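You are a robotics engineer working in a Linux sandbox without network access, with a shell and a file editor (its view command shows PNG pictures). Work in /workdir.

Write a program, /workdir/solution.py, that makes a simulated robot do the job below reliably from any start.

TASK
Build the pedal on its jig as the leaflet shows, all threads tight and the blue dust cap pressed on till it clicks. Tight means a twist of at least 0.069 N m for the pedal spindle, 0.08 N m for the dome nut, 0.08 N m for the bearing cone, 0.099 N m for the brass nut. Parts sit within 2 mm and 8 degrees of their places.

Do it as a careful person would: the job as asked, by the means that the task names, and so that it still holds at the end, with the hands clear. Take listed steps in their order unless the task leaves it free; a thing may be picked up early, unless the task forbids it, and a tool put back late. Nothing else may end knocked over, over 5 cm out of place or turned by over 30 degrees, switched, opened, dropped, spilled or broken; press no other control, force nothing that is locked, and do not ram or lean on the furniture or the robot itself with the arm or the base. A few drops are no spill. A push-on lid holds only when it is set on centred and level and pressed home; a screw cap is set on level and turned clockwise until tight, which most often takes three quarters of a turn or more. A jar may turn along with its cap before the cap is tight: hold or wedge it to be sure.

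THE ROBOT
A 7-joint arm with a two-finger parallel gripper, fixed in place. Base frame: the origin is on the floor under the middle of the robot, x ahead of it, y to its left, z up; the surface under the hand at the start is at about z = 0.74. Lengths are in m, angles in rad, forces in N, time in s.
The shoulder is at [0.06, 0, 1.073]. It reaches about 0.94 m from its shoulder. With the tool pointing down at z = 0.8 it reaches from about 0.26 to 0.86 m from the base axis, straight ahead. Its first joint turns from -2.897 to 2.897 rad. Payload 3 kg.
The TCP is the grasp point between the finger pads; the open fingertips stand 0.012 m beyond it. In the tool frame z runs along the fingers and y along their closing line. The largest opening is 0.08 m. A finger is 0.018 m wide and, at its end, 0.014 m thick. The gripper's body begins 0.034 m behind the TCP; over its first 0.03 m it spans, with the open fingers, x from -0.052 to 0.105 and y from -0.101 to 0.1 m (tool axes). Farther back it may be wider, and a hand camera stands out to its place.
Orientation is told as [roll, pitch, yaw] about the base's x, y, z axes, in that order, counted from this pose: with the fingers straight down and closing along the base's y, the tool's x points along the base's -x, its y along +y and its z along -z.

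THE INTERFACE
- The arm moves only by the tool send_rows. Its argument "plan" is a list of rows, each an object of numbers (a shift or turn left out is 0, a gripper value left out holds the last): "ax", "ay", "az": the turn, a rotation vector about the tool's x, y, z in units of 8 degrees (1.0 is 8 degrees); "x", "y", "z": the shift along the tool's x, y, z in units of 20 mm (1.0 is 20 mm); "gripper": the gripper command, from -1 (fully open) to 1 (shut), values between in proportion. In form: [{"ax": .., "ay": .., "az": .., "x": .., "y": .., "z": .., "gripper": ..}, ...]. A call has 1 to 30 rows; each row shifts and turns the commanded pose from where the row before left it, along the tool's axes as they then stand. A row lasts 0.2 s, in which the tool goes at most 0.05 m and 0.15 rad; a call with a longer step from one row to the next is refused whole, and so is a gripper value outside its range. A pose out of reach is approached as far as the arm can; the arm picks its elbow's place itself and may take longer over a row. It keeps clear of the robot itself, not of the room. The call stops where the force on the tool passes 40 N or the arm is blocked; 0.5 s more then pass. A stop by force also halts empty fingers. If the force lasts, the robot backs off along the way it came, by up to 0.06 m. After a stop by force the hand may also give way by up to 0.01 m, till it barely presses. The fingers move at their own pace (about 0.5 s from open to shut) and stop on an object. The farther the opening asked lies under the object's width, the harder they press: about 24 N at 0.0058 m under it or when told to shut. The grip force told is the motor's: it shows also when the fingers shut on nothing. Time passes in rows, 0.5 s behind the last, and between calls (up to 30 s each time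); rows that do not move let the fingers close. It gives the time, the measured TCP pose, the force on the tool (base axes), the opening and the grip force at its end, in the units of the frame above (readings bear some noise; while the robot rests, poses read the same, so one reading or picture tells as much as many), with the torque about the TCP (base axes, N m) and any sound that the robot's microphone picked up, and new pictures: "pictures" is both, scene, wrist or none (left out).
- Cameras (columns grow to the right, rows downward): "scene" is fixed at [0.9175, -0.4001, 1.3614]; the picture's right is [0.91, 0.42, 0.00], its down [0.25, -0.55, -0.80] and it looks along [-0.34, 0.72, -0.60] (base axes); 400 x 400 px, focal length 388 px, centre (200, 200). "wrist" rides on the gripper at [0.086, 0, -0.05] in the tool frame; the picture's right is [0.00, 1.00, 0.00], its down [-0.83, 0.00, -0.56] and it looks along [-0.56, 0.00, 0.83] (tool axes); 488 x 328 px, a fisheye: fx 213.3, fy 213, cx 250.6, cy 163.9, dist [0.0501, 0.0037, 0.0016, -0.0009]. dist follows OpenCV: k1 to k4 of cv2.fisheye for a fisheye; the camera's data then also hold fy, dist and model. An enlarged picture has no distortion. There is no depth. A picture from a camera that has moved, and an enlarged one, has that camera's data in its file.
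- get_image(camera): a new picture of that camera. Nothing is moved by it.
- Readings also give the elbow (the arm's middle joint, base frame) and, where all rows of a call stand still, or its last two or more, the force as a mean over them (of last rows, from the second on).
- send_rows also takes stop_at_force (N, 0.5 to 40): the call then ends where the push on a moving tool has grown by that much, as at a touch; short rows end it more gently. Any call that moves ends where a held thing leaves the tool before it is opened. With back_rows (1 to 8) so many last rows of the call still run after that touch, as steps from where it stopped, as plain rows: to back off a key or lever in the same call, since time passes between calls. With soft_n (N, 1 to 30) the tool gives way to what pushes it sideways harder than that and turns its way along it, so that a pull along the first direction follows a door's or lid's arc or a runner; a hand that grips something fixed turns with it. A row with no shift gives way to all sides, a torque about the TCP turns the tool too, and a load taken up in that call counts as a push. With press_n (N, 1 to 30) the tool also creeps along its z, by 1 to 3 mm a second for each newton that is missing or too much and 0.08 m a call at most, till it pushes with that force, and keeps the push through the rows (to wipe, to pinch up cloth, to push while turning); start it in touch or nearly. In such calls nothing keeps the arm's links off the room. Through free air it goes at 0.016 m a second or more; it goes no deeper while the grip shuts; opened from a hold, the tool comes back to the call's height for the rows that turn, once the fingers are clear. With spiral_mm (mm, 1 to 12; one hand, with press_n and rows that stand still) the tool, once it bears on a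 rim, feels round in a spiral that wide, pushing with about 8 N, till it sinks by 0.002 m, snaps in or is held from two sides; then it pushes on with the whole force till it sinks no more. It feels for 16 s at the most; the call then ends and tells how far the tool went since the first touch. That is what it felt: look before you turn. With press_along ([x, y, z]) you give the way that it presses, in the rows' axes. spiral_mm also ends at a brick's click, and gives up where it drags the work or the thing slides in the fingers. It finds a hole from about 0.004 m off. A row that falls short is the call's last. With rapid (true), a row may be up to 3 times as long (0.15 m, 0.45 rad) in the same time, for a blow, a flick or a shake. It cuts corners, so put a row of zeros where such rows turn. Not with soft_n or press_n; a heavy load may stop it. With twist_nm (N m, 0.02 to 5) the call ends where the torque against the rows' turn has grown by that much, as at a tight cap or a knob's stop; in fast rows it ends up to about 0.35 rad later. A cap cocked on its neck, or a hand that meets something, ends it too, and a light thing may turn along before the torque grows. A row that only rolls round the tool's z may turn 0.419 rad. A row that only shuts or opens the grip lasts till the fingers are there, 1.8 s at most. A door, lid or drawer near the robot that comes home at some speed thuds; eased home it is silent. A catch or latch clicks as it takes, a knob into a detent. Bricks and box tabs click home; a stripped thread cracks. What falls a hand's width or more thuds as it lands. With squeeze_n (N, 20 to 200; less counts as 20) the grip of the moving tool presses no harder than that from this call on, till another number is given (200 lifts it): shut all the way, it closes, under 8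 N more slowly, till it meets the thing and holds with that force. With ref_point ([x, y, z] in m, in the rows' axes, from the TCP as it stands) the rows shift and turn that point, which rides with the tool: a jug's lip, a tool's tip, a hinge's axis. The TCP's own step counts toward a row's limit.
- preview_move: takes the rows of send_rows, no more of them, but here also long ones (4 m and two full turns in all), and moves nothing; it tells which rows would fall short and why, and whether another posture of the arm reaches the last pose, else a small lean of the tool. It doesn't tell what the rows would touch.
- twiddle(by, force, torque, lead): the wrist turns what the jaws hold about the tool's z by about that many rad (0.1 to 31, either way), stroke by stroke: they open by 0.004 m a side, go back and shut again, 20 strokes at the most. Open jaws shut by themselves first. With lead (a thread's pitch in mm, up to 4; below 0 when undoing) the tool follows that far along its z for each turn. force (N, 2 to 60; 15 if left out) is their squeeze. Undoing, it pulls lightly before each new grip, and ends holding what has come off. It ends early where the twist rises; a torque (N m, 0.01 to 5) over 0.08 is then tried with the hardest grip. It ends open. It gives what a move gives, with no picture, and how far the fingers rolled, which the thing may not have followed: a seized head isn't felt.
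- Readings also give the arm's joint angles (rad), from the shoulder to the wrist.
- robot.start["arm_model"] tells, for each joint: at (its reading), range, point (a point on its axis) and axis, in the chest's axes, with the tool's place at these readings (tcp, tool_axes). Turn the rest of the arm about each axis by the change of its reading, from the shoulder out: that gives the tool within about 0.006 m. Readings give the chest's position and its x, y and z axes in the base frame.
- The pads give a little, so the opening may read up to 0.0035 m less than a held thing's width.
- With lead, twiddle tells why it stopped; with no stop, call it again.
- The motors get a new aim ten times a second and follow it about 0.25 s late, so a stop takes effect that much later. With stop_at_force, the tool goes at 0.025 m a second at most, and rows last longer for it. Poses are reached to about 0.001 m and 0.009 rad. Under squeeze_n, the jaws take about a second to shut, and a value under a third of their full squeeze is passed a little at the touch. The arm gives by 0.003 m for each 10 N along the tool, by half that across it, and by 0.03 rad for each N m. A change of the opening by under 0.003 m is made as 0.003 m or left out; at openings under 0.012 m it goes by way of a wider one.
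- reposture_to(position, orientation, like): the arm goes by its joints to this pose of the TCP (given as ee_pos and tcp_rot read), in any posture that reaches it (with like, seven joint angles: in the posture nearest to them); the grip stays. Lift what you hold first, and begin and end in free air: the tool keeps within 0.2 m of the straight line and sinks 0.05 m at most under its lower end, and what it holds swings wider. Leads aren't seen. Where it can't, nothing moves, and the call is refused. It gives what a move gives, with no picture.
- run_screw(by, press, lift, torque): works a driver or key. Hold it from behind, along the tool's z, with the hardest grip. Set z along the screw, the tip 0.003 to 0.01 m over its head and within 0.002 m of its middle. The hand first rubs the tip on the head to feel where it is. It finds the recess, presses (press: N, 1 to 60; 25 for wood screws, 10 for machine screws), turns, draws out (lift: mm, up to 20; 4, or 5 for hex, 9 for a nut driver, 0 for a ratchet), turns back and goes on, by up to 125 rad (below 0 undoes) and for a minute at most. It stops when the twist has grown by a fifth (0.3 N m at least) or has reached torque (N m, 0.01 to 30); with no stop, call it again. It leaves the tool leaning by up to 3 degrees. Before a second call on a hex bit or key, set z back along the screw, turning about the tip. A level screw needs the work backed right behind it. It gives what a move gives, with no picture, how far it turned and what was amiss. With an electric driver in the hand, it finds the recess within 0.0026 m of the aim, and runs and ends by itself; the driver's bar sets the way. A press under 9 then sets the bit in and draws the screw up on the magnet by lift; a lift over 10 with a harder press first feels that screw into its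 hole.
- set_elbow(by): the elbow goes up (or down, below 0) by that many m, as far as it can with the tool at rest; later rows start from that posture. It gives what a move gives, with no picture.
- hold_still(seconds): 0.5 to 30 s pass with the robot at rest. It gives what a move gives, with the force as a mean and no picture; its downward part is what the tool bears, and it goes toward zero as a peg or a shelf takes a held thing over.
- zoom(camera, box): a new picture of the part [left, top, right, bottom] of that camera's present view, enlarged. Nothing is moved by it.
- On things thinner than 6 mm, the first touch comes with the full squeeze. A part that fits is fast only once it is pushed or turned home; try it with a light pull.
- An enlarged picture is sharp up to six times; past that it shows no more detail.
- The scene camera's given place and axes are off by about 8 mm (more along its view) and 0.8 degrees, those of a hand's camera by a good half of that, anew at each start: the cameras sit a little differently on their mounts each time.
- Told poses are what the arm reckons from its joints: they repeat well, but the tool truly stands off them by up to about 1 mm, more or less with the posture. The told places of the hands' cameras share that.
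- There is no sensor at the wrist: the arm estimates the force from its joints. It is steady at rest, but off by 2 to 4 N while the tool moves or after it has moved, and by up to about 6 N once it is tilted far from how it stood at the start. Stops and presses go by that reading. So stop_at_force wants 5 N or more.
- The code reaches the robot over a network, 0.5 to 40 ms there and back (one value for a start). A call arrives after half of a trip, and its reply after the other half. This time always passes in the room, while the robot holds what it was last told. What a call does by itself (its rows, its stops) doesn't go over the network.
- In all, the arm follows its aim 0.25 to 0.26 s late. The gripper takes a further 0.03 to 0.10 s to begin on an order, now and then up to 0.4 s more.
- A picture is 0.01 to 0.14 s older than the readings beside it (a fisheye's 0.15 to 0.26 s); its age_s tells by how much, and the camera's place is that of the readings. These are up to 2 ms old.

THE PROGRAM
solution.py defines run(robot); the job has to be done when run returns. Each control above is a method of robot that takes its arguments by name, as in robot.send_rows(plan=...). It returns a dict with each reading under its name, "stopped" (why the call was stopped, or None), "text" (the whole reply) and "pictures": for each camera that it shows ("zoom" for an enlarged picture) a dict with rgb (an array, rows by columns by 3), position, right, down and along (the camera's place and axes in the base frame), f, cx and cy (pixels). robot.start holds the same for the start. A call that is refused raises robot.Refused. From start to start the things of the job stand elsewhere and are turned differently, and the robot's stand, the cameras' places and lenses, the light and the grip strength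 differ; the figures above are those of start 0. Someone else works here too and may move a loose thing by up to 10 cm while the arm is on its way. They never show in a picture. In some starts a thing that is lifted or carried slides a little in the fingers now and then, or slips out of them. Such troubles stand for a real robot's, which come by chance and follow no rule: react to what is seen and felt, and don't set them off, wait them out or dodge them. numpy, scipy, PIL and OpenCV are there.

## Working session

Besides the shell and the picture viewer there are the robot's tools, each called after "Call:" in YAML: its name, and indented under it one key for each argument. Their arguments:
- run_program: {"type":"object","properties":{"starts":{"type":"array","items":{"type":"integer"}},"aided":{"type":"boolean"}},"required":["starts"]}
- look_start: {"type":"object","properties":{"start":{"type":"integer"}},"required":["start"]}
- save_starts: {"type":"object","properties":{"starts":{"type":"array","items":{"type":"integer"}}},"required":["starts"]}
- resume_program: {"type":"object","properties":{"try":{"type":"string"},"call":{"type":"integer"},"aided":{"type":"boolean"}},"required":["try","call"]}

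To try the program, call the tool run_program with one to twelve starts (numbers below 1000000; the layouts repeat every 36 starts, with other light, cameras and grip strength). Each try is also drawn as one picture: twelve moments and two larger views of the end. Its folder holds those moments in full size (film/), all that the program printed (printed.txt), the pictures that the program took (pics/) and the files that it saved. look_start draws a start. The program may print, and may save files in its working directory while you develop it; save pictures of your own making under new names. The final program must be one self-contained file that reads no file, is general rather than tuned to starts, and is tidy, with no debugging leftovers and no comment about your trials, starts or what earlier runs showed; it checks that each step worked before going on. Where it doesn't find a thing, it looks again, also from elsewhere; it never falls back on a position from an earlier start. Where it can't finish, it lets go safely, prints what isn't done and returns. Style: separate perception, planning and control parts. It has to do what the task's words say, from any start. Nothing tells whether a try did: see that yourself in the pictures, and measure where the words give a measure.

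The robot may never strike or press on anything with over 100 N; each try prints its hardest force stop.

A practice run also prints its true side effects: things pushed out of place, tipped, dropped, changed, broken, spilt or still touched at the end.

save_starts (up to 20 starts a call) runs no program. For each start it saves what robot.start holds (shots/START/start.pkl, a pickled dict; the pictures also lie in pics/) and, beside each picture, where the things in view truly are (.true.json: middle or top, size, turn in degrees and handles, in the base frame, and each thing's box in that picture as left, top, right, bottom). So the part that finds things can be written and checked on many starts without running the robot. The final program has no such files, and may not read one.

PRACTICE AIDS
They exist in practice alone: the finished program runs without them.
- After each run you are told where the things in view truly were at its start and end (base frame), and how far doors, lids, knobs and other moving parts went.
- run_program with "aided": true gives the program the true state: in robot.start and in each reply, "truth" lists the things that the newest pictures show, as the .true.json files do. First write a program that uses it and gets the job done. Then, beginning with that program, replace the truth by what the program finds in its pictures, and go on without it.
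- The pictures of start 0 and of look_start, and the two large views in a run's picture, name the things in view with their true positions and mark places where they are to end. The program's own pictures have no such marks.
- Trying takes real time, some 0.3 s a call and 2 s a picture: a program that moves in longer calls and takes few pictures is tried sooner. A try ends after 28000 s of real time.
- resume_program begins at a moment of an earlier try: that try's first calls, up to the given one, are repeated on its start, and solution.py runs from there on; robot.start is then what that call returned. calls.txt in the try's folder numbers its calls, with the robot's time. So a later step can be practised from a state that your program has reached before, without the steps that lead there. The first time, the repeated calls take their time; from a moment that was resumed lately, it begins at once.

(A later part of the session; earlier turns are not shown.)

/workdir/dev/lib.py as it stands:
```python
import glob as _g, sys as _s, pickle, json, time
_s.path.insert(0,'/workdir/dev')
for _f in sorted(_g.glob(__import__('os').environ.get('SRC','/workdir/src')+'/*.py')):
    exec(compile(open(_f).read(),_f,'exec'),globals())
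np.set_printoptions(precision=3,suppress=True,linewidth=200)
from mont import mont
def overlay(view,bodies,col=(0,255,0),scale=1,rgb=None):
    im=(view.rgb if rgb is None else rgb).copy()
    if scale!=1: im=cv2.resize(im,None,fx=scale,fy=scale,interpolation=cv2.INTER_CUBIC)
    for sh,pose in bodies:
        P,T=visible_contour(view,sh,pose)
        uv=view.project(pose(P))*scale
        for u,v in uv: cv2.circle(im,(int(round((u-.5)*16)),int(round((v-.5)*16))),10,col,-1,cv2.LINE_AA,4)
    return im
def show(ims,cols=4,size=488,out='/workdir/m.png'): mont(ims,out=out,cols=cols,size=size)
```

```bash
cd /workdir; cat src/64_scout.py src/62_hand.py src/38_close.py
```

```text
# Places of the camera and middles of its pictures for an overview (jig's frame), a second choice after the first.
OVERVIEWS = ([((0.22, -0.18), 0.12, 0.62), ((-0.02, -0.18), -0.02, 0.76), ((-0.26, -0.18), -0.2, 0.62)],
             [((0.32, 0.03), 0.18, 0.62), ((0.05, 0.02), 0, 0.9), ((-0.32, 0.03), -0.3, 0.62)])
# Heading (from the jig's y axis), lean, distance and height of the camera for each calibration view.
JIG_VIEWS = ((0, 20, 0.19, 0.19), (55, 0, 0.1, 0.2), (105, 0, 0.1, 0.19), (0, 0, 0.09, 0.19), (-55, 0, 0.1, 0.2),
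             (-105, 0, 0.1, 0.19))


class Scout:
    """Moves the camera about and keeps the picture of the world up to date."""

    def __init__(self, robot, hand):
        self.robot, self.hand = robot, hand
        self.arm, self.planner, self.world = hand.arm, hand.planner, hand.world
        self.eye = Eye(robot, self.arm)
        self.overviews = 0
        self.missing = []       # the parts that the last survey did not find

    def stand(self, eye, yaw, lean=0.0):
        """Takes the camera to a point or near it, if it can."""
        station = self.planner.station(self.planner.space(), eye, yaw, lean)
        if station:
            self.hand.travel(*station, 0.08)
        return bool(station)

    def picture(self, points, margin=6 * MM):
        view = self.eye.close(points, margin)
        if view is None:
            raise Trouble('the camera cannot see the place')
        return view

    def sightings(self):
        """Places where the jig seems to be: in the scene picture, then in pictures from around the robot."""
        level = self.world.level
        yield spot_jig(View(self.robot.get_image(camera='scene')['pictures']['scene']), level)
        for bearing in np.array([40, 0, 80, -40, -80]) * DEG:
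            if self.stand(0.45 * along(bearing) + (level + 0.42) * Z, bearing):
                yield spot_jig(self.eye.wide(), level)

    def find_jig(self):
        for fit, point in self.sightings():
            bearing = heading(point)
            if fit > 0.25 and self.stand(point - 0.15 * along(bearing) + 0.38 * Z, bearing):
                view = self.eye.panorama(upright(point, bearing), (0.28, 0.28))
                score, pose = search(JIG, [view], [Pose(point, R) for R in attitudes(JIG)], 0.045, level=True)
                if score > LIKELY:
                    self.world.jig.pose = pose
                    return
        raise Trouble('the jig was not found')

    def overview(self, stations):
        """Pictures of the whole bench, each time from slightly different places."""
        jig, views, aside = self.world.jig.pose, [], min(self.overviews, 1) * 0.05 * along(2.4 * self.overviews)
        self.overviews += 1
        for place, middle, width in stations:
            if self.stand(jig([*place, 0.39]) + aside, jig.yaw + math.pi / 2):
                views.append(self.eye.panorama(jig @ Pose([middle, 0.06, 0]), (width, 0.62)))
        return views

    def calibrate(self):
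        """Looks at the jig from several sides and at the fingers, and solves for the camera and the arm."""
        arm, jig, jig_views, finger_views = self.arm, self.world.jig, [], []
        for opening, sides in ((0.02, [0]), (0.05, [1, -1]), (0.08, [1, -1])):
            arm.grip(opening)
            finger_views += [self.picture(arm.pose(side * (opening / 2 + 0.006) * Y), 0.022) for side in sides]
        for extra in (0, 25):
            for turn, lean, distance, height in JIG_VIEWS:
                yaw = jig.pose.yaw + (90 + turn + extra) * DEG
                if self.stand(jig.pose.p - distance * along(yaw) + height * Z, yaw, lean * DEG):
                    jig_views.append(self.picture(jig.pose(JIG.shape.hull), 12 * MM))
            jig.pose = arm.calibration.solve(jig.pose, jig_views, finger_views)
            if len(jig_views) > 3 and edge_support(JIG.shape, jig.pose, jig_views)[0] > 0.55:
                self.world.level = jig.pose.p[2]
                return
        raise Trouble('the camera could not be calibrated')

    def first_survey(self):
        """Finds the jig and what stands around it, calibrates, and then finds the parts."""
        world, views = self.world, []
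        self.find_jig()
        for stations in OVERVIEWS:
            views += self.overview(stations)
            if find_fixtures(world, views):
                break
        else:
            raise Trouble('the boards and the leaflet were not found')
        for part in world.parts:
            part.pose = world.peg(part)
        self.calibrate()
        for view in views:
            self.arm.calibration.apply(view)
        self.survey(views)

    def survey(self, views=None):
        """Finds the boards and the loose parts anew, from a second side if any is missing."""
        world = self.world
        views = views or self.overview(OVERVIEWS[0])
        for part in filter(world.on_peg, world.loose()):
            part.pose = None
        find_fixtures(world, views)
        find_parts(world, views, world.loose())
        missing = [part for part in world.loose() if part.pose is None]
        if missing:
            find_parts(world, views + self.overview(OVERVIEWS[1]), missing)
        self.missing = [part for part in missing if part.pose is None]

    def account(self):
        """Surveys the bench if a part has gone astray since the last survey."""
        if any(part.pose is None and part not in self.missing for part in self.world.loose()):
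            self.survey()

    def visit(self, points, other_eye=None):
        """A near picture of some points from a good side."""
        viewpoint = self.planner.viewpoint(self.planner.space(), points, self.arm.joints, other_eye)
        if viewpoint is None:
            raise Trouble('there is no place to look from')
        self.hand.travel(*viewpoint, 0.08)
        return self.picture(points, 12 * MM)

    def look_at(self, part):
        """Takes a part's pose anew from near views, and gives those."""
        views, hints, points = [], [], part.pose(part.shape.sample)
        while len(views) < 3:
            views.append(self.visit(points, views[-1].pose.p if views else None))
            score, pose, flat = examine(self.world, part, views, hints)
            hints.append(pose)
            if score > (LIKELY if len(views) > 1 else SURE if flat else 1):
                part.pose = pose
                return views
        part.pose = None
        raise Trouble(f'the {part.name} is not where it was')

    def confirm(self, part, views):
        """From above a part, refines its pose with one more view."""
        view = self.picture(part.pose(part.shape.hull))
        for fit in (functools.partial(polish, pose=part.pose), examine):
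            score, pose, _ = fit(self.world, part, views=views + [view])
            alone, count = likeness(part.kind, pose, [view], self.world.bodies([part]))
            if score > LIKELY and (count <= 30 or alone > 0.7 * LIKELY):
                break
        else:
            raise Trouble(f'the {part.name} has moved')
        part.pose, planned = part.kind.nearest_twin(pose, part.pose), part.pose
        if not alike(part.kind, pose, planned, 0.2):
            raise Trouble(f'the {part.name} lies otherwise than it seemed')

    def review_hold(self, views=()):
        """Measures how the part sits in the jaws; gives whether that has changed much."""
        hand, shape, grip = self.hand, self.hand.part.shape, self.hand.grip
        self.arm.settle()
        view = self.picture((self.arm.pose @ grip.hold)(shape.hull), 6 * MM + 0.3 * shape.radius)
        hold = measure_hold(hand.part.kind, grip.hold, grip.contact, [view, *views], self.world.bodies())
        hand.grip = Grip(hold, hold.inv()(grip.hold(grip.contact)), grip.width)
        shift = np.linalg.norm(hold(grip.contact) - grip.hold(grip.contact))
        return shift > 1.5 * MM or hold.gap(grip.hold)[1] > 3 * DEG

    def review_entry(self, step, entered=False):
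        """Looks at the mouth of a mate and, unless that hides its foot, at the held part.

        Gives whether the part has slid in the jaws, how well the mouth shows, and the step's entry pose.
        """
        hand, world, mate = self.hand, self.world, self.world.mate(step)
        self.arm.settle()
        mouth, corners = world.seat(step, step.entry).p, mate.pose(mate.shape.hull)
        rim = corners[corners[:, 2] > corners[:, 2].max() - 5 * MM] if step.rocks else []
        view = self.picture([mouth - 0.012 * Z, mouth + 0.018 * Z, *rim], 0.012)
        slid = not entered and self.review_hold([view])
        others = world.bodies([mate]) + [(hand.part.shape, view.tool @ hand.grip.hold)]
        return slid, *measure_seat(world, step, [view], others)

    def locate(self, part, step, views, expected):
        """The likeness and pose of a part on the line of its seat, once that line has been checked."""
        world = self.world
        if step.x:
            others = world.bodies([world.mate(step), part]) + [(part.shape, world.seat(step, expected))]
            world.move_mate(step, measure_seat(world, step, views, others)[1])
        return find_in_line(world, part, step, views, expected)

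    def inspect(self, part, step, expected):
        """Finds a part on the line of its seat, from two sides or, if in doubt, from three."""
        world = self.world
        heights = (step.seat, expected + 6 if part.pose else step.entry)
        points = np.vstack([world.seat(step, height)(part.shape.sample) for height in heights])
        views = [self.visit(points)]
        for _ in range(2):
            views.append(self.visit(points, views[-1].pose.p))
            score, pose = self.locate(part, step, views, expected)
            if score > SURE and abs(world.height(pose) - expected) < 1.2:
                break
        part.pose = pose if score > LIKELY else None

class Hand:
    """Travels over the bench, takes parts and lets them go."""

    def __init__(self, arm, planner):
        self.arm, self.planner, self.world = arm, planner, planner.world
        self.part = self.grip = None    # what it holds, and how
        self.peg = None                 # the pose in which that stood on its peg, if it did

    def holds(self, part, width):
        """Whether the jaws are closed on a part of about that width. A soft one may hardly press back."""
        pressing = self.arm.squeeze > 1 or part.kind.soft
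        return pressing and max(width - 5.5 * MM, MM) < self.arm.opening < width + 2.2 * MM

    def check(self, stopped=None, may_touch=False):
        """Raises Trouble if the part is gone from the jaws or a move was cut short."""
        if self.part and ('left the tool' in (stopped or '') or not self.holds(self.part, self.grip.width)):
            name, self.part = self.part.name, None
            raise Trouble(f'the {name} slipped out of the jaws')
        if stopped and not may_touch:
            raise Trouble(stopped)

    def travel(self, goal, joints, opening=None):
        """Goes to a pose over everything in the way. The jaws get their new opening at the top of that way."""
        arm, space = self.arm, self.planner.space()
        load = self.part and (self.part.shape, self.grip.hold)
        changes = opening is not None and abs(opening - arm.opening) > 2 * MM
        openings = np.linspace(arm.opening, opening, 3) if changes else [arm.opening]
        up, across, down = space.route(arm.aim, arm.joints, goal, joints, openings, load)
        postures = arm.kinematics.follow(arm.joints, up + across + down)
        if not postures or np.abs(postures[-1] - joints).max() > 0.6 or not all(map(space.arm_fits, postures[::2])):
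            swing = space.swing(arm.aim, arm.joints, goal, openings, load)
            if swing is None:
                raise Trouble('there is no way for the arm')
            self.check(arm.move(swing[0], 0.03))
            self.check(arm.reposture(swing[1]))
            up, across, down = [], [arm.aim], descent(arm.aim, goal)
        pause = (up + across or [arm.aim])[-1:] * (4 - len(across) if changes else 0)
        stopped = arm.run(up + across + pause + down, [(len(up), opening)] if changes else [])
        if stopped and 'force' in stopped:
            self.planner.failures.append(goal)
        self.check(stopped)
        if np.dot(arm.pose.gap(goal), (1 / (8 * MM), 1 / (5 * DEG))) > 1:
            raise Trouble('the arm fell short')

    def hover(self, stop, opening=None):
        self.travel(stop.tool.shifted(stop.rise * Z), stop.joints, opening)

    def lower(self, z, force, step=5 * MM):
        """Goes straight down until the TCP is at that height or meets that force; gives how far it is short."""
        start, drop = self.arm.aim, self.arm.pose.p[2] - z
        near, end = (start.shifted(-depth * Z) for depth in (max(drop - 4 * MM, 0), drop))
        path = between(start, near, step, 1) + between(near, end, 1.5 * MM, 1)
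        self.check(self.arm.run(path, stop_at_force=force), may_touch=True)
        return self.arm.pose.p[2] - z

    def rise(self, z):
        self.check(self.arm.shift((z - self.arm.pose.p[2]) * Z, 8 * MM))

    def take(self, part, grip, top):
        """From above a part, goes down, grips it and lifts it back to the height `top`."""
        arm, tool = self.arm, part.pose @ grip.hold.inv()
        self.check(arm.align(tool.shifted((top - tool.p[2]) * Z), grip.hold(grip.contact)))
        if self.lower(tool.p[2], 12) < 2.5 * MM:
            arm.settle()
            before, opening = arm.pose.inv() @ part.pose, arm.opening
            arm.grip(grip.width - 4 * MM if part.kind.soft else 0, squeeze_n=part.kind.squeeze)
            if self.holds(part, grip.width):
                R = turn_onto(before.R @ grip.hold.R[1], Y) @ before.R
                hold = Pose(before(grip.contact) * [1, 0, 1] - R @ grip.contact, R)
                self.peg = part.pose if self.world.on_peg(part, 4 * MM) else None
                self.part, self.grip, part.pose = part, Grip(hold, grip.contact, grip.width), None
                return self.rise(top)
            arm.grip(opening)
        self.planner.failures.append(tool)
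        self.rise(top)
        raise Trouble(f'the jaws missed the {part.name}')

    def bring(self, goal, height, force):
        """Lines the held part up at a height over a pose and lowers it there; gives whether it got there."""
        tool = goal @ self.grip.hold.inv()
        self.check(self.arm.align(tool.shifted(height * Z), self.grip.hold.p, self.part.kind.keyed))
        return self.lower(tool.p[2], force, 3 * MM) < 2.5 * MM

    def release(self, opening):
        part, self.part = self.part, None
        part.pose = self.arm.pose @ self.grip.hold
        self.arm.grip(opening)

    def stroke(self, drop, opening):
        """Grips what is between the jaws, turns it clockwise while sinking a little, lets go and turns back."""
        start, shares = self.arm.aim, np.arange(1, 6) / 5
        forth = [start @ Pose(share * drop * Z, rot(share * SWEEP * Z)) for share in shares]
        back = [start @ Pose(drop * Z, rot((1 - share) * SWEEP * Z)) for share in shares]
        self.check(self.arm.run([start] + forth + forth[-1:] * 2 + back, [(0, 0), (7, opening)], squeeze_n=20))


FINE = (1.5, 1, 0.7, 0.5, 0.35)     # mm within which edges are sought, round by round
DOUBT = 0.09    # by how much an unexpected pose has to fit better than the expected one


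def polish(world, part, pose, views):
    """Refines a part's pose, taking it to rest flat on something unless the views speak against that.

    Gives the likeness, the pose and whether it is plain that the part rests so.
    """
    others, shape = world.bodies([part]), part.shape
    turn, lift = 0.4 if part.kind.keyed and world.on_peg(part) else 8, 0.8 if len(views) > 1 else 0.1
    free, lead = fit_pose(shape, pose, views, (2, 2, 2, 5, 5, 8), others, FINE), math.inf
    if part.kind.marks:
        pose, lead = likeliest_flip(part.kind.marks, free, views, others)
        free = fit_pose(shape, pose, views, (2, 2, 2, 5, 5, 8), others, FINE)
    results = [(likeness(part.kind, free, views, others)[0] - DOUBT, free, False)]
    for guess in (pose, free):
        flat = world.settled(part, guess, views[-1].pose.p - guess(shape.centre))
        if flat:
            flat = fit_pose(shape, flat, views, (2, 2, lift, 0.2, 0.2, turn), others, FINE)
            results.append((likeness(part.kind, flat, views, others)[0], flat, lead > 11))
    return max(results, key=rating)


def likeliest_flip(marks, pose, views, others):
    """Of the four poses that fill the same box, the one whose marks are best confirmed, and its lead."""
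    flips = [pose @ Pose().turned(math.pi * axis, marks.centre) for axis in (0 * X, X, Y, Z)]
    evidence = [sum((edge_hits(view, marks, flip, others)[0] - 0.45).sum() for view in views) for flip in flips]
    return flips[np.argmax(evidence)], np.diff(sorted(evidence))[-1]


def examine(world, part, views, hints=()):
    """Finds a part in near views of the place where it was; gives what `polish` gives."""
    guesses, found, eye = [part.pose], [part.pose, *hints], views[0].pose.p
    if world.on_peg(part, 0.03):
        found += [world.peg(part), find_on_peg(world, part, views)[1]]
    if not world.on_peg(part):
        guesses += resting_poses(part.kind, eye, unit(part.centre - eye), world)
    found.append(search(part.kind, views, guesses, 5 * MM, world.bodies([part]))[1])
    if part.kind.marks:
        found.append(found[-1].turned(math.pi / 2 * found[-1].R[:, 2], found[-1](part.shape.centre)))
    return max((polish(world, part, pose, views) for pose in found), key=rating)


def measure_hold(kind, hold, contact, views, others):
    """How a part sits in the jaws now, given how it sat and the point at which they touch it."""
    shape, tool = kind.shape, views[0].tool

    def fitted(pose, spread, prior):
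        pose = fit_pose(shape, pose, views, spread, others, FINE, prior, tool.R, contact)
        return edge_support(shape, pose, views, others)[0], pose

    expected = tool @ hold
    firm = fitted(expected, (0.45, 0.15, 0.3, 0.5, 1.2, 0.5), expected)
    matcher = Matcher(kind, views[:1], expected(shape.centre), 0.012, max(MM, shape.radius / 40), others)
    slides = matcher.step * lattice(0, 0, math.ceil(0.012 / matcher.step))
    tilted = [expected.turned(angle * DEG * tool.R[:, 1], expected(contact)) for angle in range(-45, 46, 3)]
    guess = max((matcher.best(pose, slides) for pose in tilted), key=rating)[1]
    slid = max((fitted(guess.shifted(slide * MM * tool.R[:, 2]), (1.5, 0.15, 5, 0.5, 15, 0.5), expected)
                for slide in (-2.5, 0, 2.5)), key=rating)
    return tool.inv() @ (slid if slid[0] > firm[0] + DOUBT else firm)[1]


def measure_seat(world, step, views, others):
    """How well near views show the mouth of a step's mate, and the step's entry pose as it shows there."""
    mate, seat = world.mate(step), world.seat(step, step.entry)
    mouth = mate.pose.inv() @ seat
    start = world.nominal(STEPS[step.mate]) if step.rocks else mate.pose
    play = 1.5 * MM * (lattice(2, 1, 0) @ seat.R.T if step.rocks else lattice(0, 0, 0))
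    spread = (1, 1, 0.05, 0.3, 0.3, 3 if step.rocks else 0.1)
    starts = [start @ Pose(R=rot(angle * DEG * Z)) for angle in {-step.swivel, 0, step.swivel}]
    fits = [fit_pose(mate.shape, pose.shifted(shift), views, spread, others, FINE, pivot=mouth.p)
            for pose in starts for shift in play]
    support, seen = max(((edge_support(mate.shape, pose, views, others)[0], pose) for pose in fits), key=rating)
    seen = (seen if support > LIKELY else start) @ mouth
    return support, upright([*seen.p[:2], seat.p[2]], seen.yaw)


def find_in_line(world, part, step, views, expected):
    """Looks for a part on the line of its seat: upright at about the expected height, unless the views
    speak against that. Gives the likeness and the pose."""
    kind, shape, others, seat = part.kind, part.shape, world.bodies([part]), world.seat(step, expected)
    yaws = [Pose(R=rot(angle * DEG * Z)) for angle in ((0, 15, 30, 45) if kind.period == 60 else (0,))]

    def fitted(pose, spread):
        pose = fit_pose(shape, pose, views, spread, others, FINE)
        return likeness(kind, pose, views, others)[0], pose

    if step.thread or step.snaps:
        slack = 0.5 if step.rocks and len(views) > 1 else 0.1
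        near = [fitted(seat.shifted(rise * MM * Z) @ yaw, (slack, slack, 1.5, 0.3, 0.3, 10))
                for yaw in yaws for rise in (-1, 0, 1)]
    else:
        play = 1.5 * MM * lattice(1 if step.x else 0, 0, 0) @ seat.R.T
        near = [fitted(seat.shifted(shift), (1, 1, 0.03, *[1 if step.x else 0.1] * 2, 5)) for shift in play]
    span = (step.entry + 3 - step.seat) * MM
    matcher = Matcher(kind, views, world.seat(step)(shape.centre) + span / 2 * Z, span, MM, others)
    bases = [world.seat(step).shifted(share * span * Z) @ yaw for share in steps(span, 8 * MM) for yaw in yaws]
    guesses = sorted((matcher.best(base, MM * lattice(3, 3, 4)) for base in bases), key=rating)[-2:]
    far = [fitted(matcher.climb(*guess, 6 * DEG)[1], (1.5, 1.5, 2, 8, 8, 10)) for guess in guesses]
    return max(near + [(score - DOUBT, pose) for score, pose in far if world.height(pose) > step.seat - 1], key=rating)
```

```bash
cd /workdir; cat src/20_world.py src/14_kinds.py src/60_arm.py
```

```text
class Thing:
    """Something on the bench. It has no pose while its place is unknown."""

    def __init__(self, name, kind, pose=None, deck=None, home=None):
        self.name, self.kind, self.shape, self.pose = name, kind, kind.shape, pose
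        self.deck = deck    # half length, half width and height of a flat top that things can stand on
        self.home = home    # the board that has a peg for it, and its place there

    @property
    def centre(self):
        return self.pose(self.shape.centre)

    def uprightness(self, pose):
        """1 if it is the right way up in that pose, 0 if it lies and -1 if it is upside down."""
        return abs(pose.R[2, 2]) if self.kind.reversible else pose.R[2, 2]


class World:
    """What the robot knows of the bench."""

    def __init__(self):
        self.level = 0.74
        self.jig = Thing('jig', JIG, deck=(0.056, 0.037, 0.01))
        self.leaflet = Thing('leaflet', LEAFLET)
        self.boards = [Thing('board', kind, deck=(0.087, 0.117, 0.01)) for kind in BOARDS]
        self.clutter = []
        self.built = []         # the parts of the steps that are done
        self.table = None       # the corners of the table's top
        self.parts = [Thing(name, KINDS[name], home=(board, np.array(place) * MM))
                      for board, stock in zip(self.boards, STOCK) for name, *place in stock]

    def known(self, without=()):
        things = [self.jig, self.leaflet] + self.boards + self.clutter + self.parts
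        return [thing for thing in things if thing.pose is not None and thing not in without]

    def bodies(self, without=()):
        return [(thing.shape, thing.pose) for thing in self.known(without)]

    def floor(self, points):
        """Height of the table, board or jig base under each point."""
        heights = np.full(np.shape(points)[:-1], self.level)
        for thing in [self.jig] + self.boards:
            if thing.pose is not None:
                local = (points - thing.pose.p) @ thing.pose.R
                heights[(np.abs(local[..., :2]) < thing.deck[:2]).all(-1)] = self.level + thing.deck[2]
        return heights

    def taken(self, part, pose):
        """Whether another part fills the room that this one would take in that pose."""
        core = pose(part.shape.core)
        return any(np.mean(other.shape.distance(other.pose.inv()(core)) < 0) > 0.6
                   for other in self.parts if other is not part and other.pose is not None)

    def bears(self, part, pose):
        """Whether the part could lie there, on the table or on something that stands on it."""
        corners = pose(part.shape.hull)
        on_table = cv2.pointPolygonTest(np.float32(self.table[:, :2]), pose(part.shape.centre)[:2], True) > -6 * MM
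        return on_table and -6 * MM < (corners[:, 2] - self.floor(corners)).min() < 6 * MM

    def loose(self):
        return [part for part in self.parts if part not in self.built]

    def fixed(self):
        return [self.jig, self.leaflet] + self.boards + self.built

    def part_for(self, step):
        return next(part for part in self.loose() if part.name == step.part)

    def peg(self, part):
        board, place = part.home
        return board.pose @ Pose(place)

    def on_peg(self, part, within=8 * MM):
        return part.pose is not None and np.linalg.norm(self.peg(part)(part.shape.centre) - part.centre) < within

    def mate(self, step):
        return self.jig if step.mate is None else self.built[step.mate]

    def seat(self, step, height=None):
        """The pose of a step's part in line with its mate's mouth, at its seat or another height (mm)."""
        mate = self.mate(step).pose
        mouth = mate([step.x * MM, 0, self.level + step.entry * MM - mate.p[2]])
        height = step.seat if height is None else height
        yaw = mate.yaw if self.mate(step).kind.period else self.jig.pose.yaw
        return upright([*mouth[:2], self.level + height * MM], yaw + step.turn * DEG)

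    def move_mate(self, step, entry):
        """Notes that the step's entry has been seen at that pose, if its mate is one that can move."""
        if step.rocks:
            mate = self.mate(step)
            mate.pose = entry @ self.seat(step, step.entry).inv() @ mate.pose

    def nominal(self, step):
        """The seat of a step's part if nothing had any play."""
        mate = self.jig.pose if step.mate is None else self.nominal(STEPS[step.mate])
        return upright([*mate(step.x * MM * X)[:2], self.level + step.seat * MM], mate.yaw + step.turn * DEG)

    def height(self, pose):
        """Of a pose above the bench, in mm."""
        return (pose.p[2] - self.level) / MM

    def in_line(self, part, step, below):
        """Whether the part stands in line with its seat, with its foot under that height."""
        if part.pose is None:
            return False
        off = np.linalg.norm((part.centre - self.nominal(step)(part.shape.centre))[:2])
        return (off < (4.5 if step.x or step.thread else 2.5) * MM and part.pose.tilt < (15 if step.thread else 8) * DEG
                and step.seat - 2 < self.height(part.pose) < below)

    def support(self, part, point):
        """The height of what a part would rest on at that point: a peg of its kind, or the floor."""
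        pegs = [self.peg(other).p for other in self.parts if other.kind is part.kind]
        return next((peg[2] for peg in pegs if np.linalg.norm((peg - point)[:2]) < 6 * MM), self.floor(point))

    def settled(self, part, pose, sight=Z):
        """The nearest pose along a line of sight in which the part rests flat on something, or None."""
        centre = pose(part.shape.centre)
        R = turn_onto(pose.R @ part.kind.nearest_rest(pose.R[2]), Z) @ pose.R
        if part.kind.keyed and self.on_peg(part):
            R = self.peg(part).R
        pose = Pose(centre - R @ part.shape.centre, R)
        lowest = pose(part.shape.hull)[:, 2].min()
        for reach in sorted(np.arange(-24, 25, 2) * MM, key=abs):
            height = self.support(part, centre + reach * sight / sight[2])
            if abs(lowest + reach - height) < 1.1 * MM:
                return pose.shifted((height - lowest) * sight / sight[2])
        return None

UNSEEN, WOOD, BOARD, METAL, BLACK, TEAL, BLUE, RED, AMBER, BRASS = range(10)


@dataclass(eq=False)
class Kind:
    """What there is to know about a sort of thing in order to find it and to take it."""

    shape: Shape
    colour: int
    period: int = 0         # degrees about its axis after which it looks the same; 0 if it is round
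    rests: tuple = ()       # directions, other than its axis, that point up when it lies still
    pinches: tuple = ()     # closing line, width and contact points (mm) of each way to grip it; best first
    reversible: bool = False    # whether it works either way up
    squeeze: float = 200    # the hardest grip that it may get (N)
    soft: bool = False      # whether shut jaws would squash it
    keyed: bool = False     # whether its holder sets its heading
    marks: Shape = None     # of a part whose outline stays the same when it is turned over: what does change

    def orientations(self, step, ups=None):
        """Its attitudes on a level surface, about `step` apart."""
        for up in ups or (Z, *self.rests):
            on_end = abs(up[2]) == 1
            period = self.period * DEG if on_end else 2 * math.pi
            for share in steps(period, step)[1:]:
                yield rot(share * period * Z) @ turn_onto(up, Z)

    def turns(self):
        """The turns about its axis that leave it looking the same."""
        return [Pose(R=rot(angle * DEG * Z)) for angle in range(0, 360, self.period or 15)]

    def twins(self):
        """The same with its reversals."""
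        return self.turns + [pose.turned(math.pi * X, self.shape.centre) for pose in self.turns if self.reversible]

    def nearest_twin(self, pose, like):
        """Of the poses that look the same as `pose`, the one nearest to `like`."""
        pose = min((pose @ twin for twin in self.twins), key=lambda twin: twin.gap(like)[1])
        return pose if self.period else Pose(pose.p, turn_onto(like.R[:, 2], pose.R[:, 2]) @ like.R)

    def nearest_rest(self, up):
        """The direction nearest to `up` (its own axes) that points up in one of its rests."""
        turns = [twin.R for twin in self.twins] + [rot(heading(up) * Z)] * (not self.period)
        return max((R @ unit(rest) for rest in (Z, *self.rests) for R in turns), key=lambda rest: rest @ up)


KINDS = {
    'spindle': Kind(spindle_shape(), BLACK, 0, [(1, 0, -0.09)], [(X, 10.8, [(0, 0, 96), (0, 0, 70)])]),
    'seal': Kind(ring_shape(14.1, 10.1, 0, 4.5).done(), RED, 0, [], [(X, 28.2, [(0, 0, 2.6)])], True, 20, True),
    'cage': Kind(cage_shape(), BOARD, 0, [], [(X, 21.6, [(0, 0, 2.5)])], True, 20),
    'rod plate': Kind(rod_plate_shape(), METAL, 180, [(0, 0.98, -0.18), (0.98, 0, -0.19)],
                      [(X, 65.8, [(0, 0, 68), (0, 0, 50), (0, 0, 30)]), (Y, 5.8, [(30, 0, 66), (30, 0, 40)])]),
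    'barrel': Kind(barrel_shape(), METAL, 0, [X], [(X, 17, [(0, 0, 61), (0, 0, 45)])], True),
    'block': Kind(block_shape(), BLACK, 360, [-Z, X, -X, Y, -Y],
                  [(Y, 25.4, [(3, 0, 60), (3, 0, 48), (3, 0, 35), (3, 0, 12)]),
                   (X, 28.7, [(3.35, 0, 60), (3.35, 0, 45), (3.35, 0, 15)]), (Z, 69.8, [(3, 0, 34.9)])],
                  marks=block_shape(marks_only=True)),
    'reflector': Kind(Shape().prism(box(3.7, 15.6), 0, 57.9).done(), AMBER, 180, [X],
                      [(X, 3.7, [(0, 0, 53.5)]), (Y, 15.6, [(0, 0, 55), (0, 0, 42)]), (X, 3.7, [(0, 5, 54.5)])],
                      True, 20, keyed=True),
    'cup plate': Kind(cup_plate_shape(), METAL, 180, [-Z], [(Y, 34, [(0, 0, 2)]), (Y, 28.2, [(32, 0, 2)])]),
    'dome nut': Kind(dome_nut_shape(), METAL, 60, [-Z, X], [(X, 11, [(0, 0, 5.5)]), (Y, 12.7, [(0, 0, 5)])]),
    'cone': Kind(cone_shape(), BLACK, 60, [-Z, (0.96, 0, -0.29)], [(X, 15, [(0, 0, 9.5)]), (Y, 19.5, [(0, 0, 4)])]),
    'washer': Kind(ring_shape(9, 4.8, 0, 2).done(), METAL, 0, [], [(X, 18, [(0, 0, 2)])], True, 20),
    'brass nut': Kind(Shape(1.0).prism(hexagon(13), 0, 7).circle(4.1, 7).circle(4.1, 0).done(), BRASS, 60,
                      [X], [(X, 13, [(0, 0, 5)]), (Y, 15, [(0, 0, 3.5)])], True),
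    'cap': Kind(Shape().lathe([(15.5, 0), (15.5, 24.1), (12, 28.1)]).circle(13.4, 0).done(), BLUE, 0,
                [-Z, X], [(X, 31, [(0, 0, 19), (0, 0, 13), (0, 0, 7)])], squeeze=20, soft=True),
}
JIG = Kind(jig_shape(), TEAL, 360)
LEAFLET = Kind(leaflet_shape(), METAL, 360)

# What each board carries when it is stocked: the part and the place of its foot (mm).
STOCK = ([('seal', -61, -94, 24), ('cage', -1, -94, 22), ('cage', 59, -94, 22), ('cup plate', -1, -42, 24),
          ('barrel', 39, 82, 10), ('spindle', -46, 82, 12), ('rod plate', -1, 17, 17.5)],
         [('washer', 0, -40, 22), ('cone', -58, -40, 20), ('brass nut', 58, -40, 20), ('cap', 58, 20, 10),
          ('reflector', -57.5, 20.5, 10), ('reflector', 0.5, 20.5, 10), ('block', -48, 84, 10), ('block', 38, 83, 10),
          ('dome nut', -30, -93, 18), ('dome nut', 30, -93, 18)])
BOARDS = (Kind(board_shape([((-61, -94), (12, 24), (9, 28)), ((-1, -94), (9, 22), (5.2, 25)),
                            ((59, -94), (9, 22), (5.2, 25)), ((-1, -42), (9, 24), (4.5, 28)),
                            ((-1, 17), (10, 22), (4.8, 28)), ((39, 82), (5, 30)), ((-46, 82), (12, 31))]), BOARD),
          Kind(board_shape([((0, -40), (7.5, 22), (3.4, 24)), ((-58, -40), (5.3, 20), (3.3, 30)),
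                            ((58, -40), (5.3, 20), (3.3, 26)), ((58, 20), (12, 17)),
                            ((-30, -93), (4.5, 18), (2.2, 23)), ((30, -93), (4.5, 18), (2.2, 23)),
                            ((-48, 84), (2.8, 25)), ((38, 83), (2.8, 25))], holders=[(-57.5, 20.5), (0.5, 20.5)]), BOARD))
BLANK = board_shape([])

TIPS = 12 * MM      # how far the fingers reach beyond the TCP
FINGERS = {side: finger_shape(side) for side in (1, -1)}
PALM = Shape().solid(box(56, 202), -100, box(50, 202), -34).done(halo=0)
HAND = hand_shape()
CAMERA_MOUNT = Pose(np.array([87.55, 0.61, -51.0]) * MM, rot([-0.46816, -0.46731, 1.51953]))

# ----------------------------------------------------------------------------------------------
# Control
# ----------------------------------------------------------------------------------------------

class Trouble(Exception):
    """A step did not go as planned."""


class Arm:
    """Moves the tool to poses of the calibrated frame and keeps the latest readings."""

    def __init__(self, robot):
        self.robot = robot
        self.kinematics = Kinematics(robot.start)
        self.calibration = Calibration(self.kinematics)
        self.sounds = []
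        self._read(robot.start)
        self._aim = self._told

    def _read(self, reply):
        self.joints = np.array(reply['joint angles'], float)
        self.opening, self.squeeze = reply['opening'], reply['gripper_force']
        self.sounds += [line for line in reply.get('text', '').splitlines() if line.startswith('heard')]
        self._told = Pose(reply['ee_pos'], Rotation.from_euler('xyz', reply['tcp_rot']).as_matrix() @ DOWN)
        self._error = self.calibration.arm(self.joints)
        self.pose = self._error @ self._told
        self._settled = False
        return reply

    def sighted(self, tool):
        """Takes the tool's pose from the camera's, which is read more finely."""
        self.pose = tool

    @property
    def aim(self):
        return self._error @ self._aim

    def settle(self):
        if not self._settled:
            self.wait(0.5)

    def wait(self, seconds):
        self._read(self.robot.hold_still(seconds=seconds))
        self._settled = True

    def _rows(self, poses):
        rows, last = [], self._aim
        for pose in poses:
            pose = self._error.inv() @ pose
            step = last.inv() @ pose
            values = np.r_[step.p / 0.02, rotvec(step.R) / (8 * DEG)]
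            rows.append({k: float(v) for k, v in zip(('x', 'y', 'z', 'ax', 'ay', 'az'), values)})
            last = pose
        return rows, last

    def run(self, poses, openings=(), **options):
        """Passes through the poses; gives the reason if the robot stopped on the way.

        `openings` holds pairs of a pose's number and the opening that the jaws get there.
        """
        for first in range(0, len(poses), 30):
            rows, last = self._rows(poses[first:first + 30])
            for number, opening in openings:
                if 0 <= number - first < 30:
                    rows[number - first]['gripper'] = float(np.clip(1 - opening / 0.04, -1, 1))
            before = self._aim
            reply = self._read(self.robot.send_rows(plan=rows, **options))
            stopped, self._aim = reply['stopped'], last
            if stopped and "row's line" in stopped:
                way = unit(last.p - before.p)
                self._aim = Pose(last.p + way * ((self._told.p - last.p) @ way), last.R)
            elif stopped:
                self._aim = self._told
            slack = 1 if np.linalg.norm(reply['contact_force']) < 6 else 4
            if np.dot(self._aim.gap(self._told), (1 / (3 * MM), 1 / (2 * DEG))) > slack:
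                self._aim = self._told
            if stopped:
                return stopped
        return None

    def move(self, target, step=0.035, turn=0.13, **options):
        return self.run(between(self.aim, target, step, turn), **options)

    def shift(self, by, step=0.01, **options):
        return self.move(self.aim.shifted(by), step, **options)

    def grip(self, opening, **options):
        self.run([self.aim], [(0, opening)], **options)
        self._settled = True

    def align(self, target, point, fine=False):
        """Moves to the target and corrects the aim until a point of the tool is plumb with its place there.

        The arm moves in whole millimetres; `fine` lets a slight tilt take a point under the TCP the last of the way.
        """
        stopped = self.move(target, 0.01)
        for _ in range(6 if fine else 2):
            self.settle()
            point_now = self.pose(point)
            error, lever = (target(point) - point_now) * [1, 1, 0], self.pose.p[2] - point_now[2]
            tilting = fine and lever > 0.025 and np.linalg.norm(error) < 0.9 * MM
            if stopped or np.linalg.norm(error) < (0.3 if tilting else 0.6) * MM:
                break
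            stopped = self.move(self.aim.turned(np.cross(error, Z) / lever)) if tilting else self.shift(error)
        return stopped

    def reposture(self, goal):
        """Turns the joints evenly to a posture, in stages short enough to keep the tool near its course."""
        start = self.joints
        for share in steps(np.abs(goal - start)[:6].max(), 1.3)[1:]:
            joints = start + share * (goal - start)
            told = self.kinematics.chain(joints)[2]
            angles = Rotation.from_matrix(told.R @ DOWN).as_euler('xyz')
            try:
                reply = self._read(self.robot.reposture_to(position=told.p.tolist(), orientation=angles.tolist(),
                                                           like=joints.tolist()))
            except self.robot.Refused:
                return self._retrace(goal)
            self._aim = self._told if reply['stopped'] else told
            if reply['stopped']:
                return reply['stopped']
        return None

    def _retrace(self, goal):
        """Leads the tool along the way that it would take if the joints turned evenly to a posture."""
        change, path = goal - self.joints, [self.aim]
        for share in steps(np.abs(change).max(), 0.1)[1:]:
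            path += between(path[-1], self.kinematics.chain(self.joints + share * change)[2], 0.035, 0.13)
        return self.run(path[1:])

    def twiddle(self, **options):
        """Gives whether the twist reached the torque asked for."""
        reply = self._read(self.robot.twiddle(**options))
        self._aim = self._told
        return 'rose to the torque' in reply['text']
```

```bash
cd /workdir; cat dev/trace.py; cat dev/mk.sh; cat dev/lg.sh; cat dev/ed.py; cat dev/c.py; ls runs/033_start88 | grep -v jpg
```

```text
# dev tracing by monkeypatch: log.txt, overlays o*.jpg, cases.pkl, state snapshots
def jf(w,p): 
    if p is None: return 'None'
    q=w.jig.pose.inv()@p if w.jig.pose else p
    return '(%.1f %.1f %.1f y%.1f t%.1f)'%(*(q.p*1e3),q.yaw/DEG,q.tilt/DEG)
ST={'calls':0,'t':0,'b':None}
def tlog(*a): log('%4d %3d'%(ST['t'],ST['calls']),*a)
def jpg(ims,tag):
    N[0]+=1; ims=[cv2.resize(i,(int(400*i.shape[1]/i.shape[0]),400),interpolation=cv2.INTER_AREA) for i in ims]
    cv2.imwrite('o%03d_%s.jpg'%(N[0],tag.replace(' ','_')),np.hstack(ims)[...,::-1],[1,85]); return N[0]
def ov(view,shape,pose,others=()):
    im=view.rgb.copy(); P,_=visible_contour(view,shape,pose,others)
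    for u,v in view.project(pose(P)): cv2.circle(im,(int(round((u-.5)*16)),int(round((v-.5)*16))),10,(0,255,0),-1,cv2.LINE_AA,4)
    return im
def pk(x):
    if isinstance(x,Pose): return ('P',x.p,x.R)
    if isinstance(x,View): return ('V',{k:pk(v) for k,v in x.__dict__.items() if k not in('tone','colours','busy','hand','rgb')},cv2.imencode('.jpg',x.rgb,[1,97])[1])
    if isinstance(x,list): return [pk(v) for v in x]
    return x
def wstate(w): return dict(level=w.level,table=w.table,poses=[pk(t.pose) for t in [w.jig,w.leaflet]+w.boards+w.parts],built=[w.parts.index(p) for p in w.built],cal=ST['b'].arm.calibration.values)
def case(kind,n,**kw):
    with open('cases.pkl','ab') as f: pickle.dump(dict(kind=kind,n=n,world=wstate(ST['b'].world),**{k:pk(v) for k,v in kw.items()}),f)
def wrapf(owner,name):
    def deco(f):
        old=owner[name] if isinstance(owner,dict) else getattr(owner,name)
        new=lambda *a,**k:f(old,*a,**k)
        if isinstance(owner,dict): owner[name]=new
        else: setattr(owner,name,new)
    return deco
G=globals()
STD=('time','ee_pos','tcp_rot','contact_force','ft_torque','opening','gripper_force','joint angles','elbow','chest position','chest axes',"joints allow a turn about the tool's z of",'stops so far','mean force')
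class Spy:
    def __init__(s,r): s.r=r; s.start=r.start; s.Refused=r.Refused
    def __getattr__(s,n):
        def f(**k):
            ST['calls']+=1
            try: r=getattr(s.r,n)(**k)
            except s.Refused as e: tlog('REFUSED',n,e); raise
            ST['t']=r.get('time',ST['t'])
            if n in('send_rows','twiddle','reposture_to'):
                x=[l[:110] for l in r['text'].split('\n') if l.split(':')[0] not in STD and l and not l.startswith('mean force') and (not l.startswith('rows') or 'short' in l)]; ST['F']=r['contact_force']
                if r['stopped'] or n=='twiddle' or any('heard' in l or 'short' in l for l in x): tlog('  *',n,'z%.1f'%((r['ee_pos'][2]-0.74)*1e3),'F',r['contact_force'],'o%.1f'%(r['opening']*1e3),' | '.join(x).replace('the force on the tool changed by as much as was asked; the commanded pose now lies on the ro','TOUCH')[:200])
            return r
        return f
@wrapf(Trouble,'__init__')
def _(old,s,*a): old(s,*a); tlog('TROUBLE',*a,'o%.1f F%.1f'%(ST['b'].arm.opening*1e3,ST['b'].arm.squeeze))
@wrapf(G,'examine')
def _(old,w,part,views,hints=()):
    p0=part.pose; t=time.process_time(); r=old(w,part,views,hints); n=jpg([ov(v,part.shape,r[1],w.bodies([part])) for v in views],'look_'+part.name)
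    case('examine',n,part=w.parts.index(part),views=views,out=r[1])
    tlog(' look #%d'%n,part.name,'s%.2f'%r[0],'flat' if r[2] else 'FREE',jf(w,r[1]),'moved %.1f'%(np.linalg.norm(r[1](part.shape.centre)-part.centre)*1e3),'%.1fs'%(time.process_time()-t)); return r
@wrapf(Scout,'confirm')
def _(old,s,part,views):
    p0=part.pose; oldp=G['polish']; got=[]
    G['polish']=lambda w,part,pose,views:got.append((views,oldp(w,part,pose,views))) or got[-1][1]
    try: return old(s,part,views)
    finally:
        G['polish']=oldp; w=s.world
        if got:
            vs,r=max(got,key=lambda g:g[1][0]); n=jpg([ov(vs[-1],part.shape,r[1],w.bodies([part]))],'conf_'+part.name); case('confirm',n,part=w.parts.index(part),views=vs,before=p0,out=r[1])
            tlog(' conf #%d'%n,'s%.2f'%r[0],'alone %.2f/%d'%likeness(part.kind,r[1],vs[-1:],w.bodies([part])),'flat' if r[2] else 'FREE',jf(w,r[1]),'d',np.round((r[1](part.shape.centre)-p0(part.shape.centre))*1e3,1))
@wrapf(G,'measure_hold')
def _(old,kind,hold,contact,views,others):
    h=old(kind,hold,contact,views,others); T=views[0].tool; w=ST['b'].world; n=jpg([ov(v,kind.shape,T@h,others) for v in views],'hold_'+ST['b'].hand.part.name)
    case('hold',n,part=w.parts.index(ST['b'].hand.part),step=len(w.built),views=views,hold=hold,contact=contact,out=h)
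    tlog(' hold #%d'%n,'s%.2f'%edge_support(kind.shape,T@h,views,others)[0],'d',np.round((h(contact)-hold(contact))*1e3,2),np.round(rotvec(h.R@hold.R.T)/DEG,1),'o%.1f'%(views[0].opening*1e3)); return h
@wrapf(G,'measure_seat')
def _(old,w,step,views,others):
    R_=old(w,step,views,others); r=R_[1]; s=w.seat(step,step.entry); m=w.mate(step); p=r@s.inv()@m.pose
    n=jpg([ov(v,m.shape,p,others) for v in views],'seat_'+step.part) if ST['b'].hand.part else 0
    tlog(' seat #%d'%n,'s%.2f'%R_[0],jf(w,r),'was',jf(w,s)); return R_
@wrapf(G,'find_in_line')
def _(old,w,part,step,views,expected):
    t=time.process_time(); r=old(w,part,step,views,expected); n=jpg([ov(v,part.shape,r[1],w.bodies([part])) for v in views],'line_'+part.name)
    case('line',n,part=w.parts.index(part),step=len(w.built),views=views,expected=expected,out=r[1])
    tlog(' line #%d'%n,part.name,'s%.2f'%r[0],jf(w,r[1]),'exp %.1f'%expected,'%.1fs'%(time.process_time()-t)); return r
def pdesc(w,p):
    if p is None: return 'NONE'
    g=p.grip; f=lambda t:'f%d l%d'%(wrap(facing(t)-w.jig.pose.yaw)/DEG,np.sign(-t.R[2,0])*round(lean_of(t)/DEG))
    return 'c%.1f w%.0f pad%s pick %s o%.0f > %s z%.0f o%.0f'%(p.cost,g.width*1e3,np.round(g.hold(g.contact)[::2]*1e3).astype(int),f(p.pick.tool),p.pick.opening*1e3,f(p.place.tool),w.height(p.place.tool@g.hold),p.place.opening*1e3)
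for _n in('fitting','transfer','sweep'):
    @wrapf(Planner,_n)
    def _(old,s,part,*a,_n=_n,**k):
        t=time.process_time(); r=old(s,part,*a,**k)
        if s is ST['b'].planner: tlog(' plan',_n,part.name,pdesc(s.world,r),'%.1fs'%(time.process_time()-t))
        return r
@wrapf(Planner,'awkward')
def _(old,s): r=old(s); tlog('awkward',[p.name for p in r]); return r
@wrapf(Arm,'align')
def _(old,s,T,pt,*a,**k):
    c=ST['calls']; r=old(s,T,pt,*a,**k); tlog(' align',ST['calls']-c,np.round((s.pose(pt)-T(pt))*1e3,1),'%.1fdeg'%(s.pose.gap(T)[1]/DEG)); return r
@wrapf(Hand,'take')
def _(old,s,part,grip,top):
    old(s,part,grip,top); tlog(' took o%.1f/%.1f F%.0f'%(s.arm.opening*1e3,grip.width*1e3,s.arm.squeeze),'off',np.round((s.grip.hold(grip.contact)-grip.hold(grip.contact))*1e3,1))
@wrapf(Hand,'lower')
def _(old,s,z,*a):
    r=old(s,z,*a)
    if r>1.2*MM: tlog(' lower short %.1f'%(r*1e3),ST['F'],np.round(s.arm.joints,2))
    return r
@wrapf(Hand,'release')
def _(old,s,o): tlog(' release',jf(s.world,s.arm.pose@s.grip.hold)); old(s,o)
@wrapf(G,'find_parts')
def _(old,w,views,parts):
    t=time.process_time(); parts=list(parts); old(w,views,parts)
    ims=[]
    for v in views:
        im=v.rgb
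        for th in w.known(): 
            v2=copy.copy(v); v2.rgb=im; im=ov(v2,th.shape,th.pose)
        ims.append(im)
    N[0]+=1; cv2.imwrite('o%03d_survey.jpg'%N[0],np.hstack([cv2.resize(i,(i.shape[1]*800//i.shape[0],800),interpolation=cv2.INTER_AREA) for i in ims])[...,::-1]); case('survey',N[0],views=views)
    tlog('survey #%d'%N[0],'%.1fs'%(time.process_time()-t),'; '.join('%s %s'%(p.name,jf(w,p.pose)) for p in parts if not w.on_peg(p)))
@wrapf(Calibration,'solve')
def _(old,s,jig,a,b): r=old(s,jig,a,b); tlog('cal',len(a),'s%.2f'%edge_support(JIG.shape,r,a)[0],fmt(r),np.round(s.values*1e3,1)); return r
@wrapf(Builder,'perform')
def _(old,s,step):
    k=STEPS.index(step)
    if k>=LAST: raise SystemExit
    if not os.path.exists('s%d.pkl'%k): pickle.dump(dict(calls=ST['calls'],world=wstate(s.world),start={k:v for k,v in ST['start'].items() if k in('arm_model','pictures')}),open('s%d.pkl'%k,'wb'))
    tlog('== STEP',k,step.part,'real %d cpu %d'%(time.time()-T0,time.process_time())); return old(s,step)
@wrapf(Builder,'__init__')
def _(old,s,r): ST['b']=s; old(s,r)
def unpk(x):
    if isinstance(x,tuple) and len(x)==3 and isinstance(x[0],str) and x[0]=='P': return Pose(x[1],x[2])
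    if isinstance(x,tuple) and len(x)==3 and isinstance(x[0],str) and x[0]=='V':
        v=View.__new__(View); v.__dict__.update({k:unpk(y) for k,y in x[1].items()}); v.rgb=cv2.imdecode(x[2],1)
        back=v.pose.inv()@v.tool; v.hand=[(PALM,back)]+[(FINGERS[s],back@Pose(s*v.opening/2*Y)) for s in FINGERS]; return v
    if isinstance(x,list): return [unpk(y) for y in x]
    return x
def restore(w,d):
    w.level,w.table=d['level'],d['table']
    for t,p in zip([w.jig,w.leaflet]+w.boards+w.parts,d['poses']): t.pose=unpk(p)
    w.built=[w.parts[i] for i in d['built']]; return w
LAST=99; RESUME=None
@wrapf(G,'run')
def _(old,robot):
    if RESUME:
        d=pickle.load(open(RESUME,'rb')); ST['calls']=d['calls']
        for k,v in d['start'].items(): robot.start[k]=v
        def build(s):
            restore(s.world,d['world']); s.arm.calibration.values=d['world']['cal']; s.arm._read(robot.start)
            for step in STEPS[len(s.world.built):]: s.persist(functools.partial(s.perform,step),8)
        Builder.build=build
    ST['start']=robot.start
    try: old(Spy(robot))
    except SystemExit: pass
    except Exception:
        import traceback; log(traceback.format_exc()); print('CRASH')
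    import resource; tlog('END real %d cpu %d rss %d'%(time.time()-T0,time.process_time(),resource.getrusage(0).ru_maxrss/1000))
#!/bin/bash
# usage: mk.sh 'python line' -> dev solution.py (src + tracing)
cd /workdir
( cat src/*.py; echo; echo "import os,pickle,time,json"; echo "np.set_printoptions(precision=3,suppress=True,linewidth=200)"; sed -n '4,6p' dev/x.py; echo 'N=[0]; T0=time.time(); cv2.setNumThreads(1)'; cat dev/trace.py; echo "$1" ) > solution.py
python3 -m py_compile solution.py && python3 -m pyflakes solution.py 2>/dev/null | head
#!/bin/bash
# lg.sh run from-pattern n
f=/workdir/runs/$1/log.txt; n=$(grep -n -m1 -- "$2" $f | cut -d: -f1); tail -n +${n:-1} $f | head -${3:-30} | cut -c1-${4:-150}
def sub(f,a,b):
    f='/workdir/'+(f if '/' in f else 'src/'+f+'.py'); s=open(f).read(); assert s.count(a)==1,(f,a,s.count(a)); open(f,'w').write(s.replace(a,b))
def swap(f,start,end,new):
    f='/workdir/'+(f if '/' in f else 'src/'+f+'.py'); s=open(f).read(); assert s.count(start)==1,(f,start,s.count(start)); a=s.index(start); b=s.index(end,a+1) if end else len(s); open(f,'w').write(s[:a]+new+s[b:])
import sys; sys.path.insert(0,'/workdir/dev')
from lib import *
_t=open('/workdir/dev/trace.py').read()
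exec(_t[:_t.index('ST=')]); exec(_t[_t.index('def ov('):_t.index('def pk(')]); exec(_t[_t.index('def unpk'):_t.index('LAST=99')])
def cases(run,kind=None,ns=None):
    with open(f'/workdir/runs/{run}/cases.pkl','rb') as f:
        while True:
            try: c=pickle.load(f)
            except Exception: return
            if (kind is None or c['kind']==kind) and (ns is None or c['n'] in ns):
                w=restore(World(),c['world']); d={k:unpk(v) for k,v in c.items() if k!='world'}; d['w']=w
                if 'part' in d: d['part']=w.parts[d['part']]
                if 'step' in d: d['step']=STEPS[d['step']]
                yield d
def runs(pre): return sorted(x.split('/')[-1] for x in _g.glob(f'/workdir/runs/{pre}*'))
import glob as _g
calls.txt
cases.pkl
film
film.png
log.txt
pics
printed.txt
s0.pkl
s1.pkl
s10.pkl
s11.pkl
s2.pkl
s3.pkl
s4.pkl
s5.pkl
s6.pkl
s7.pkl
s8.pkl
s9.pkl
solution.py
```

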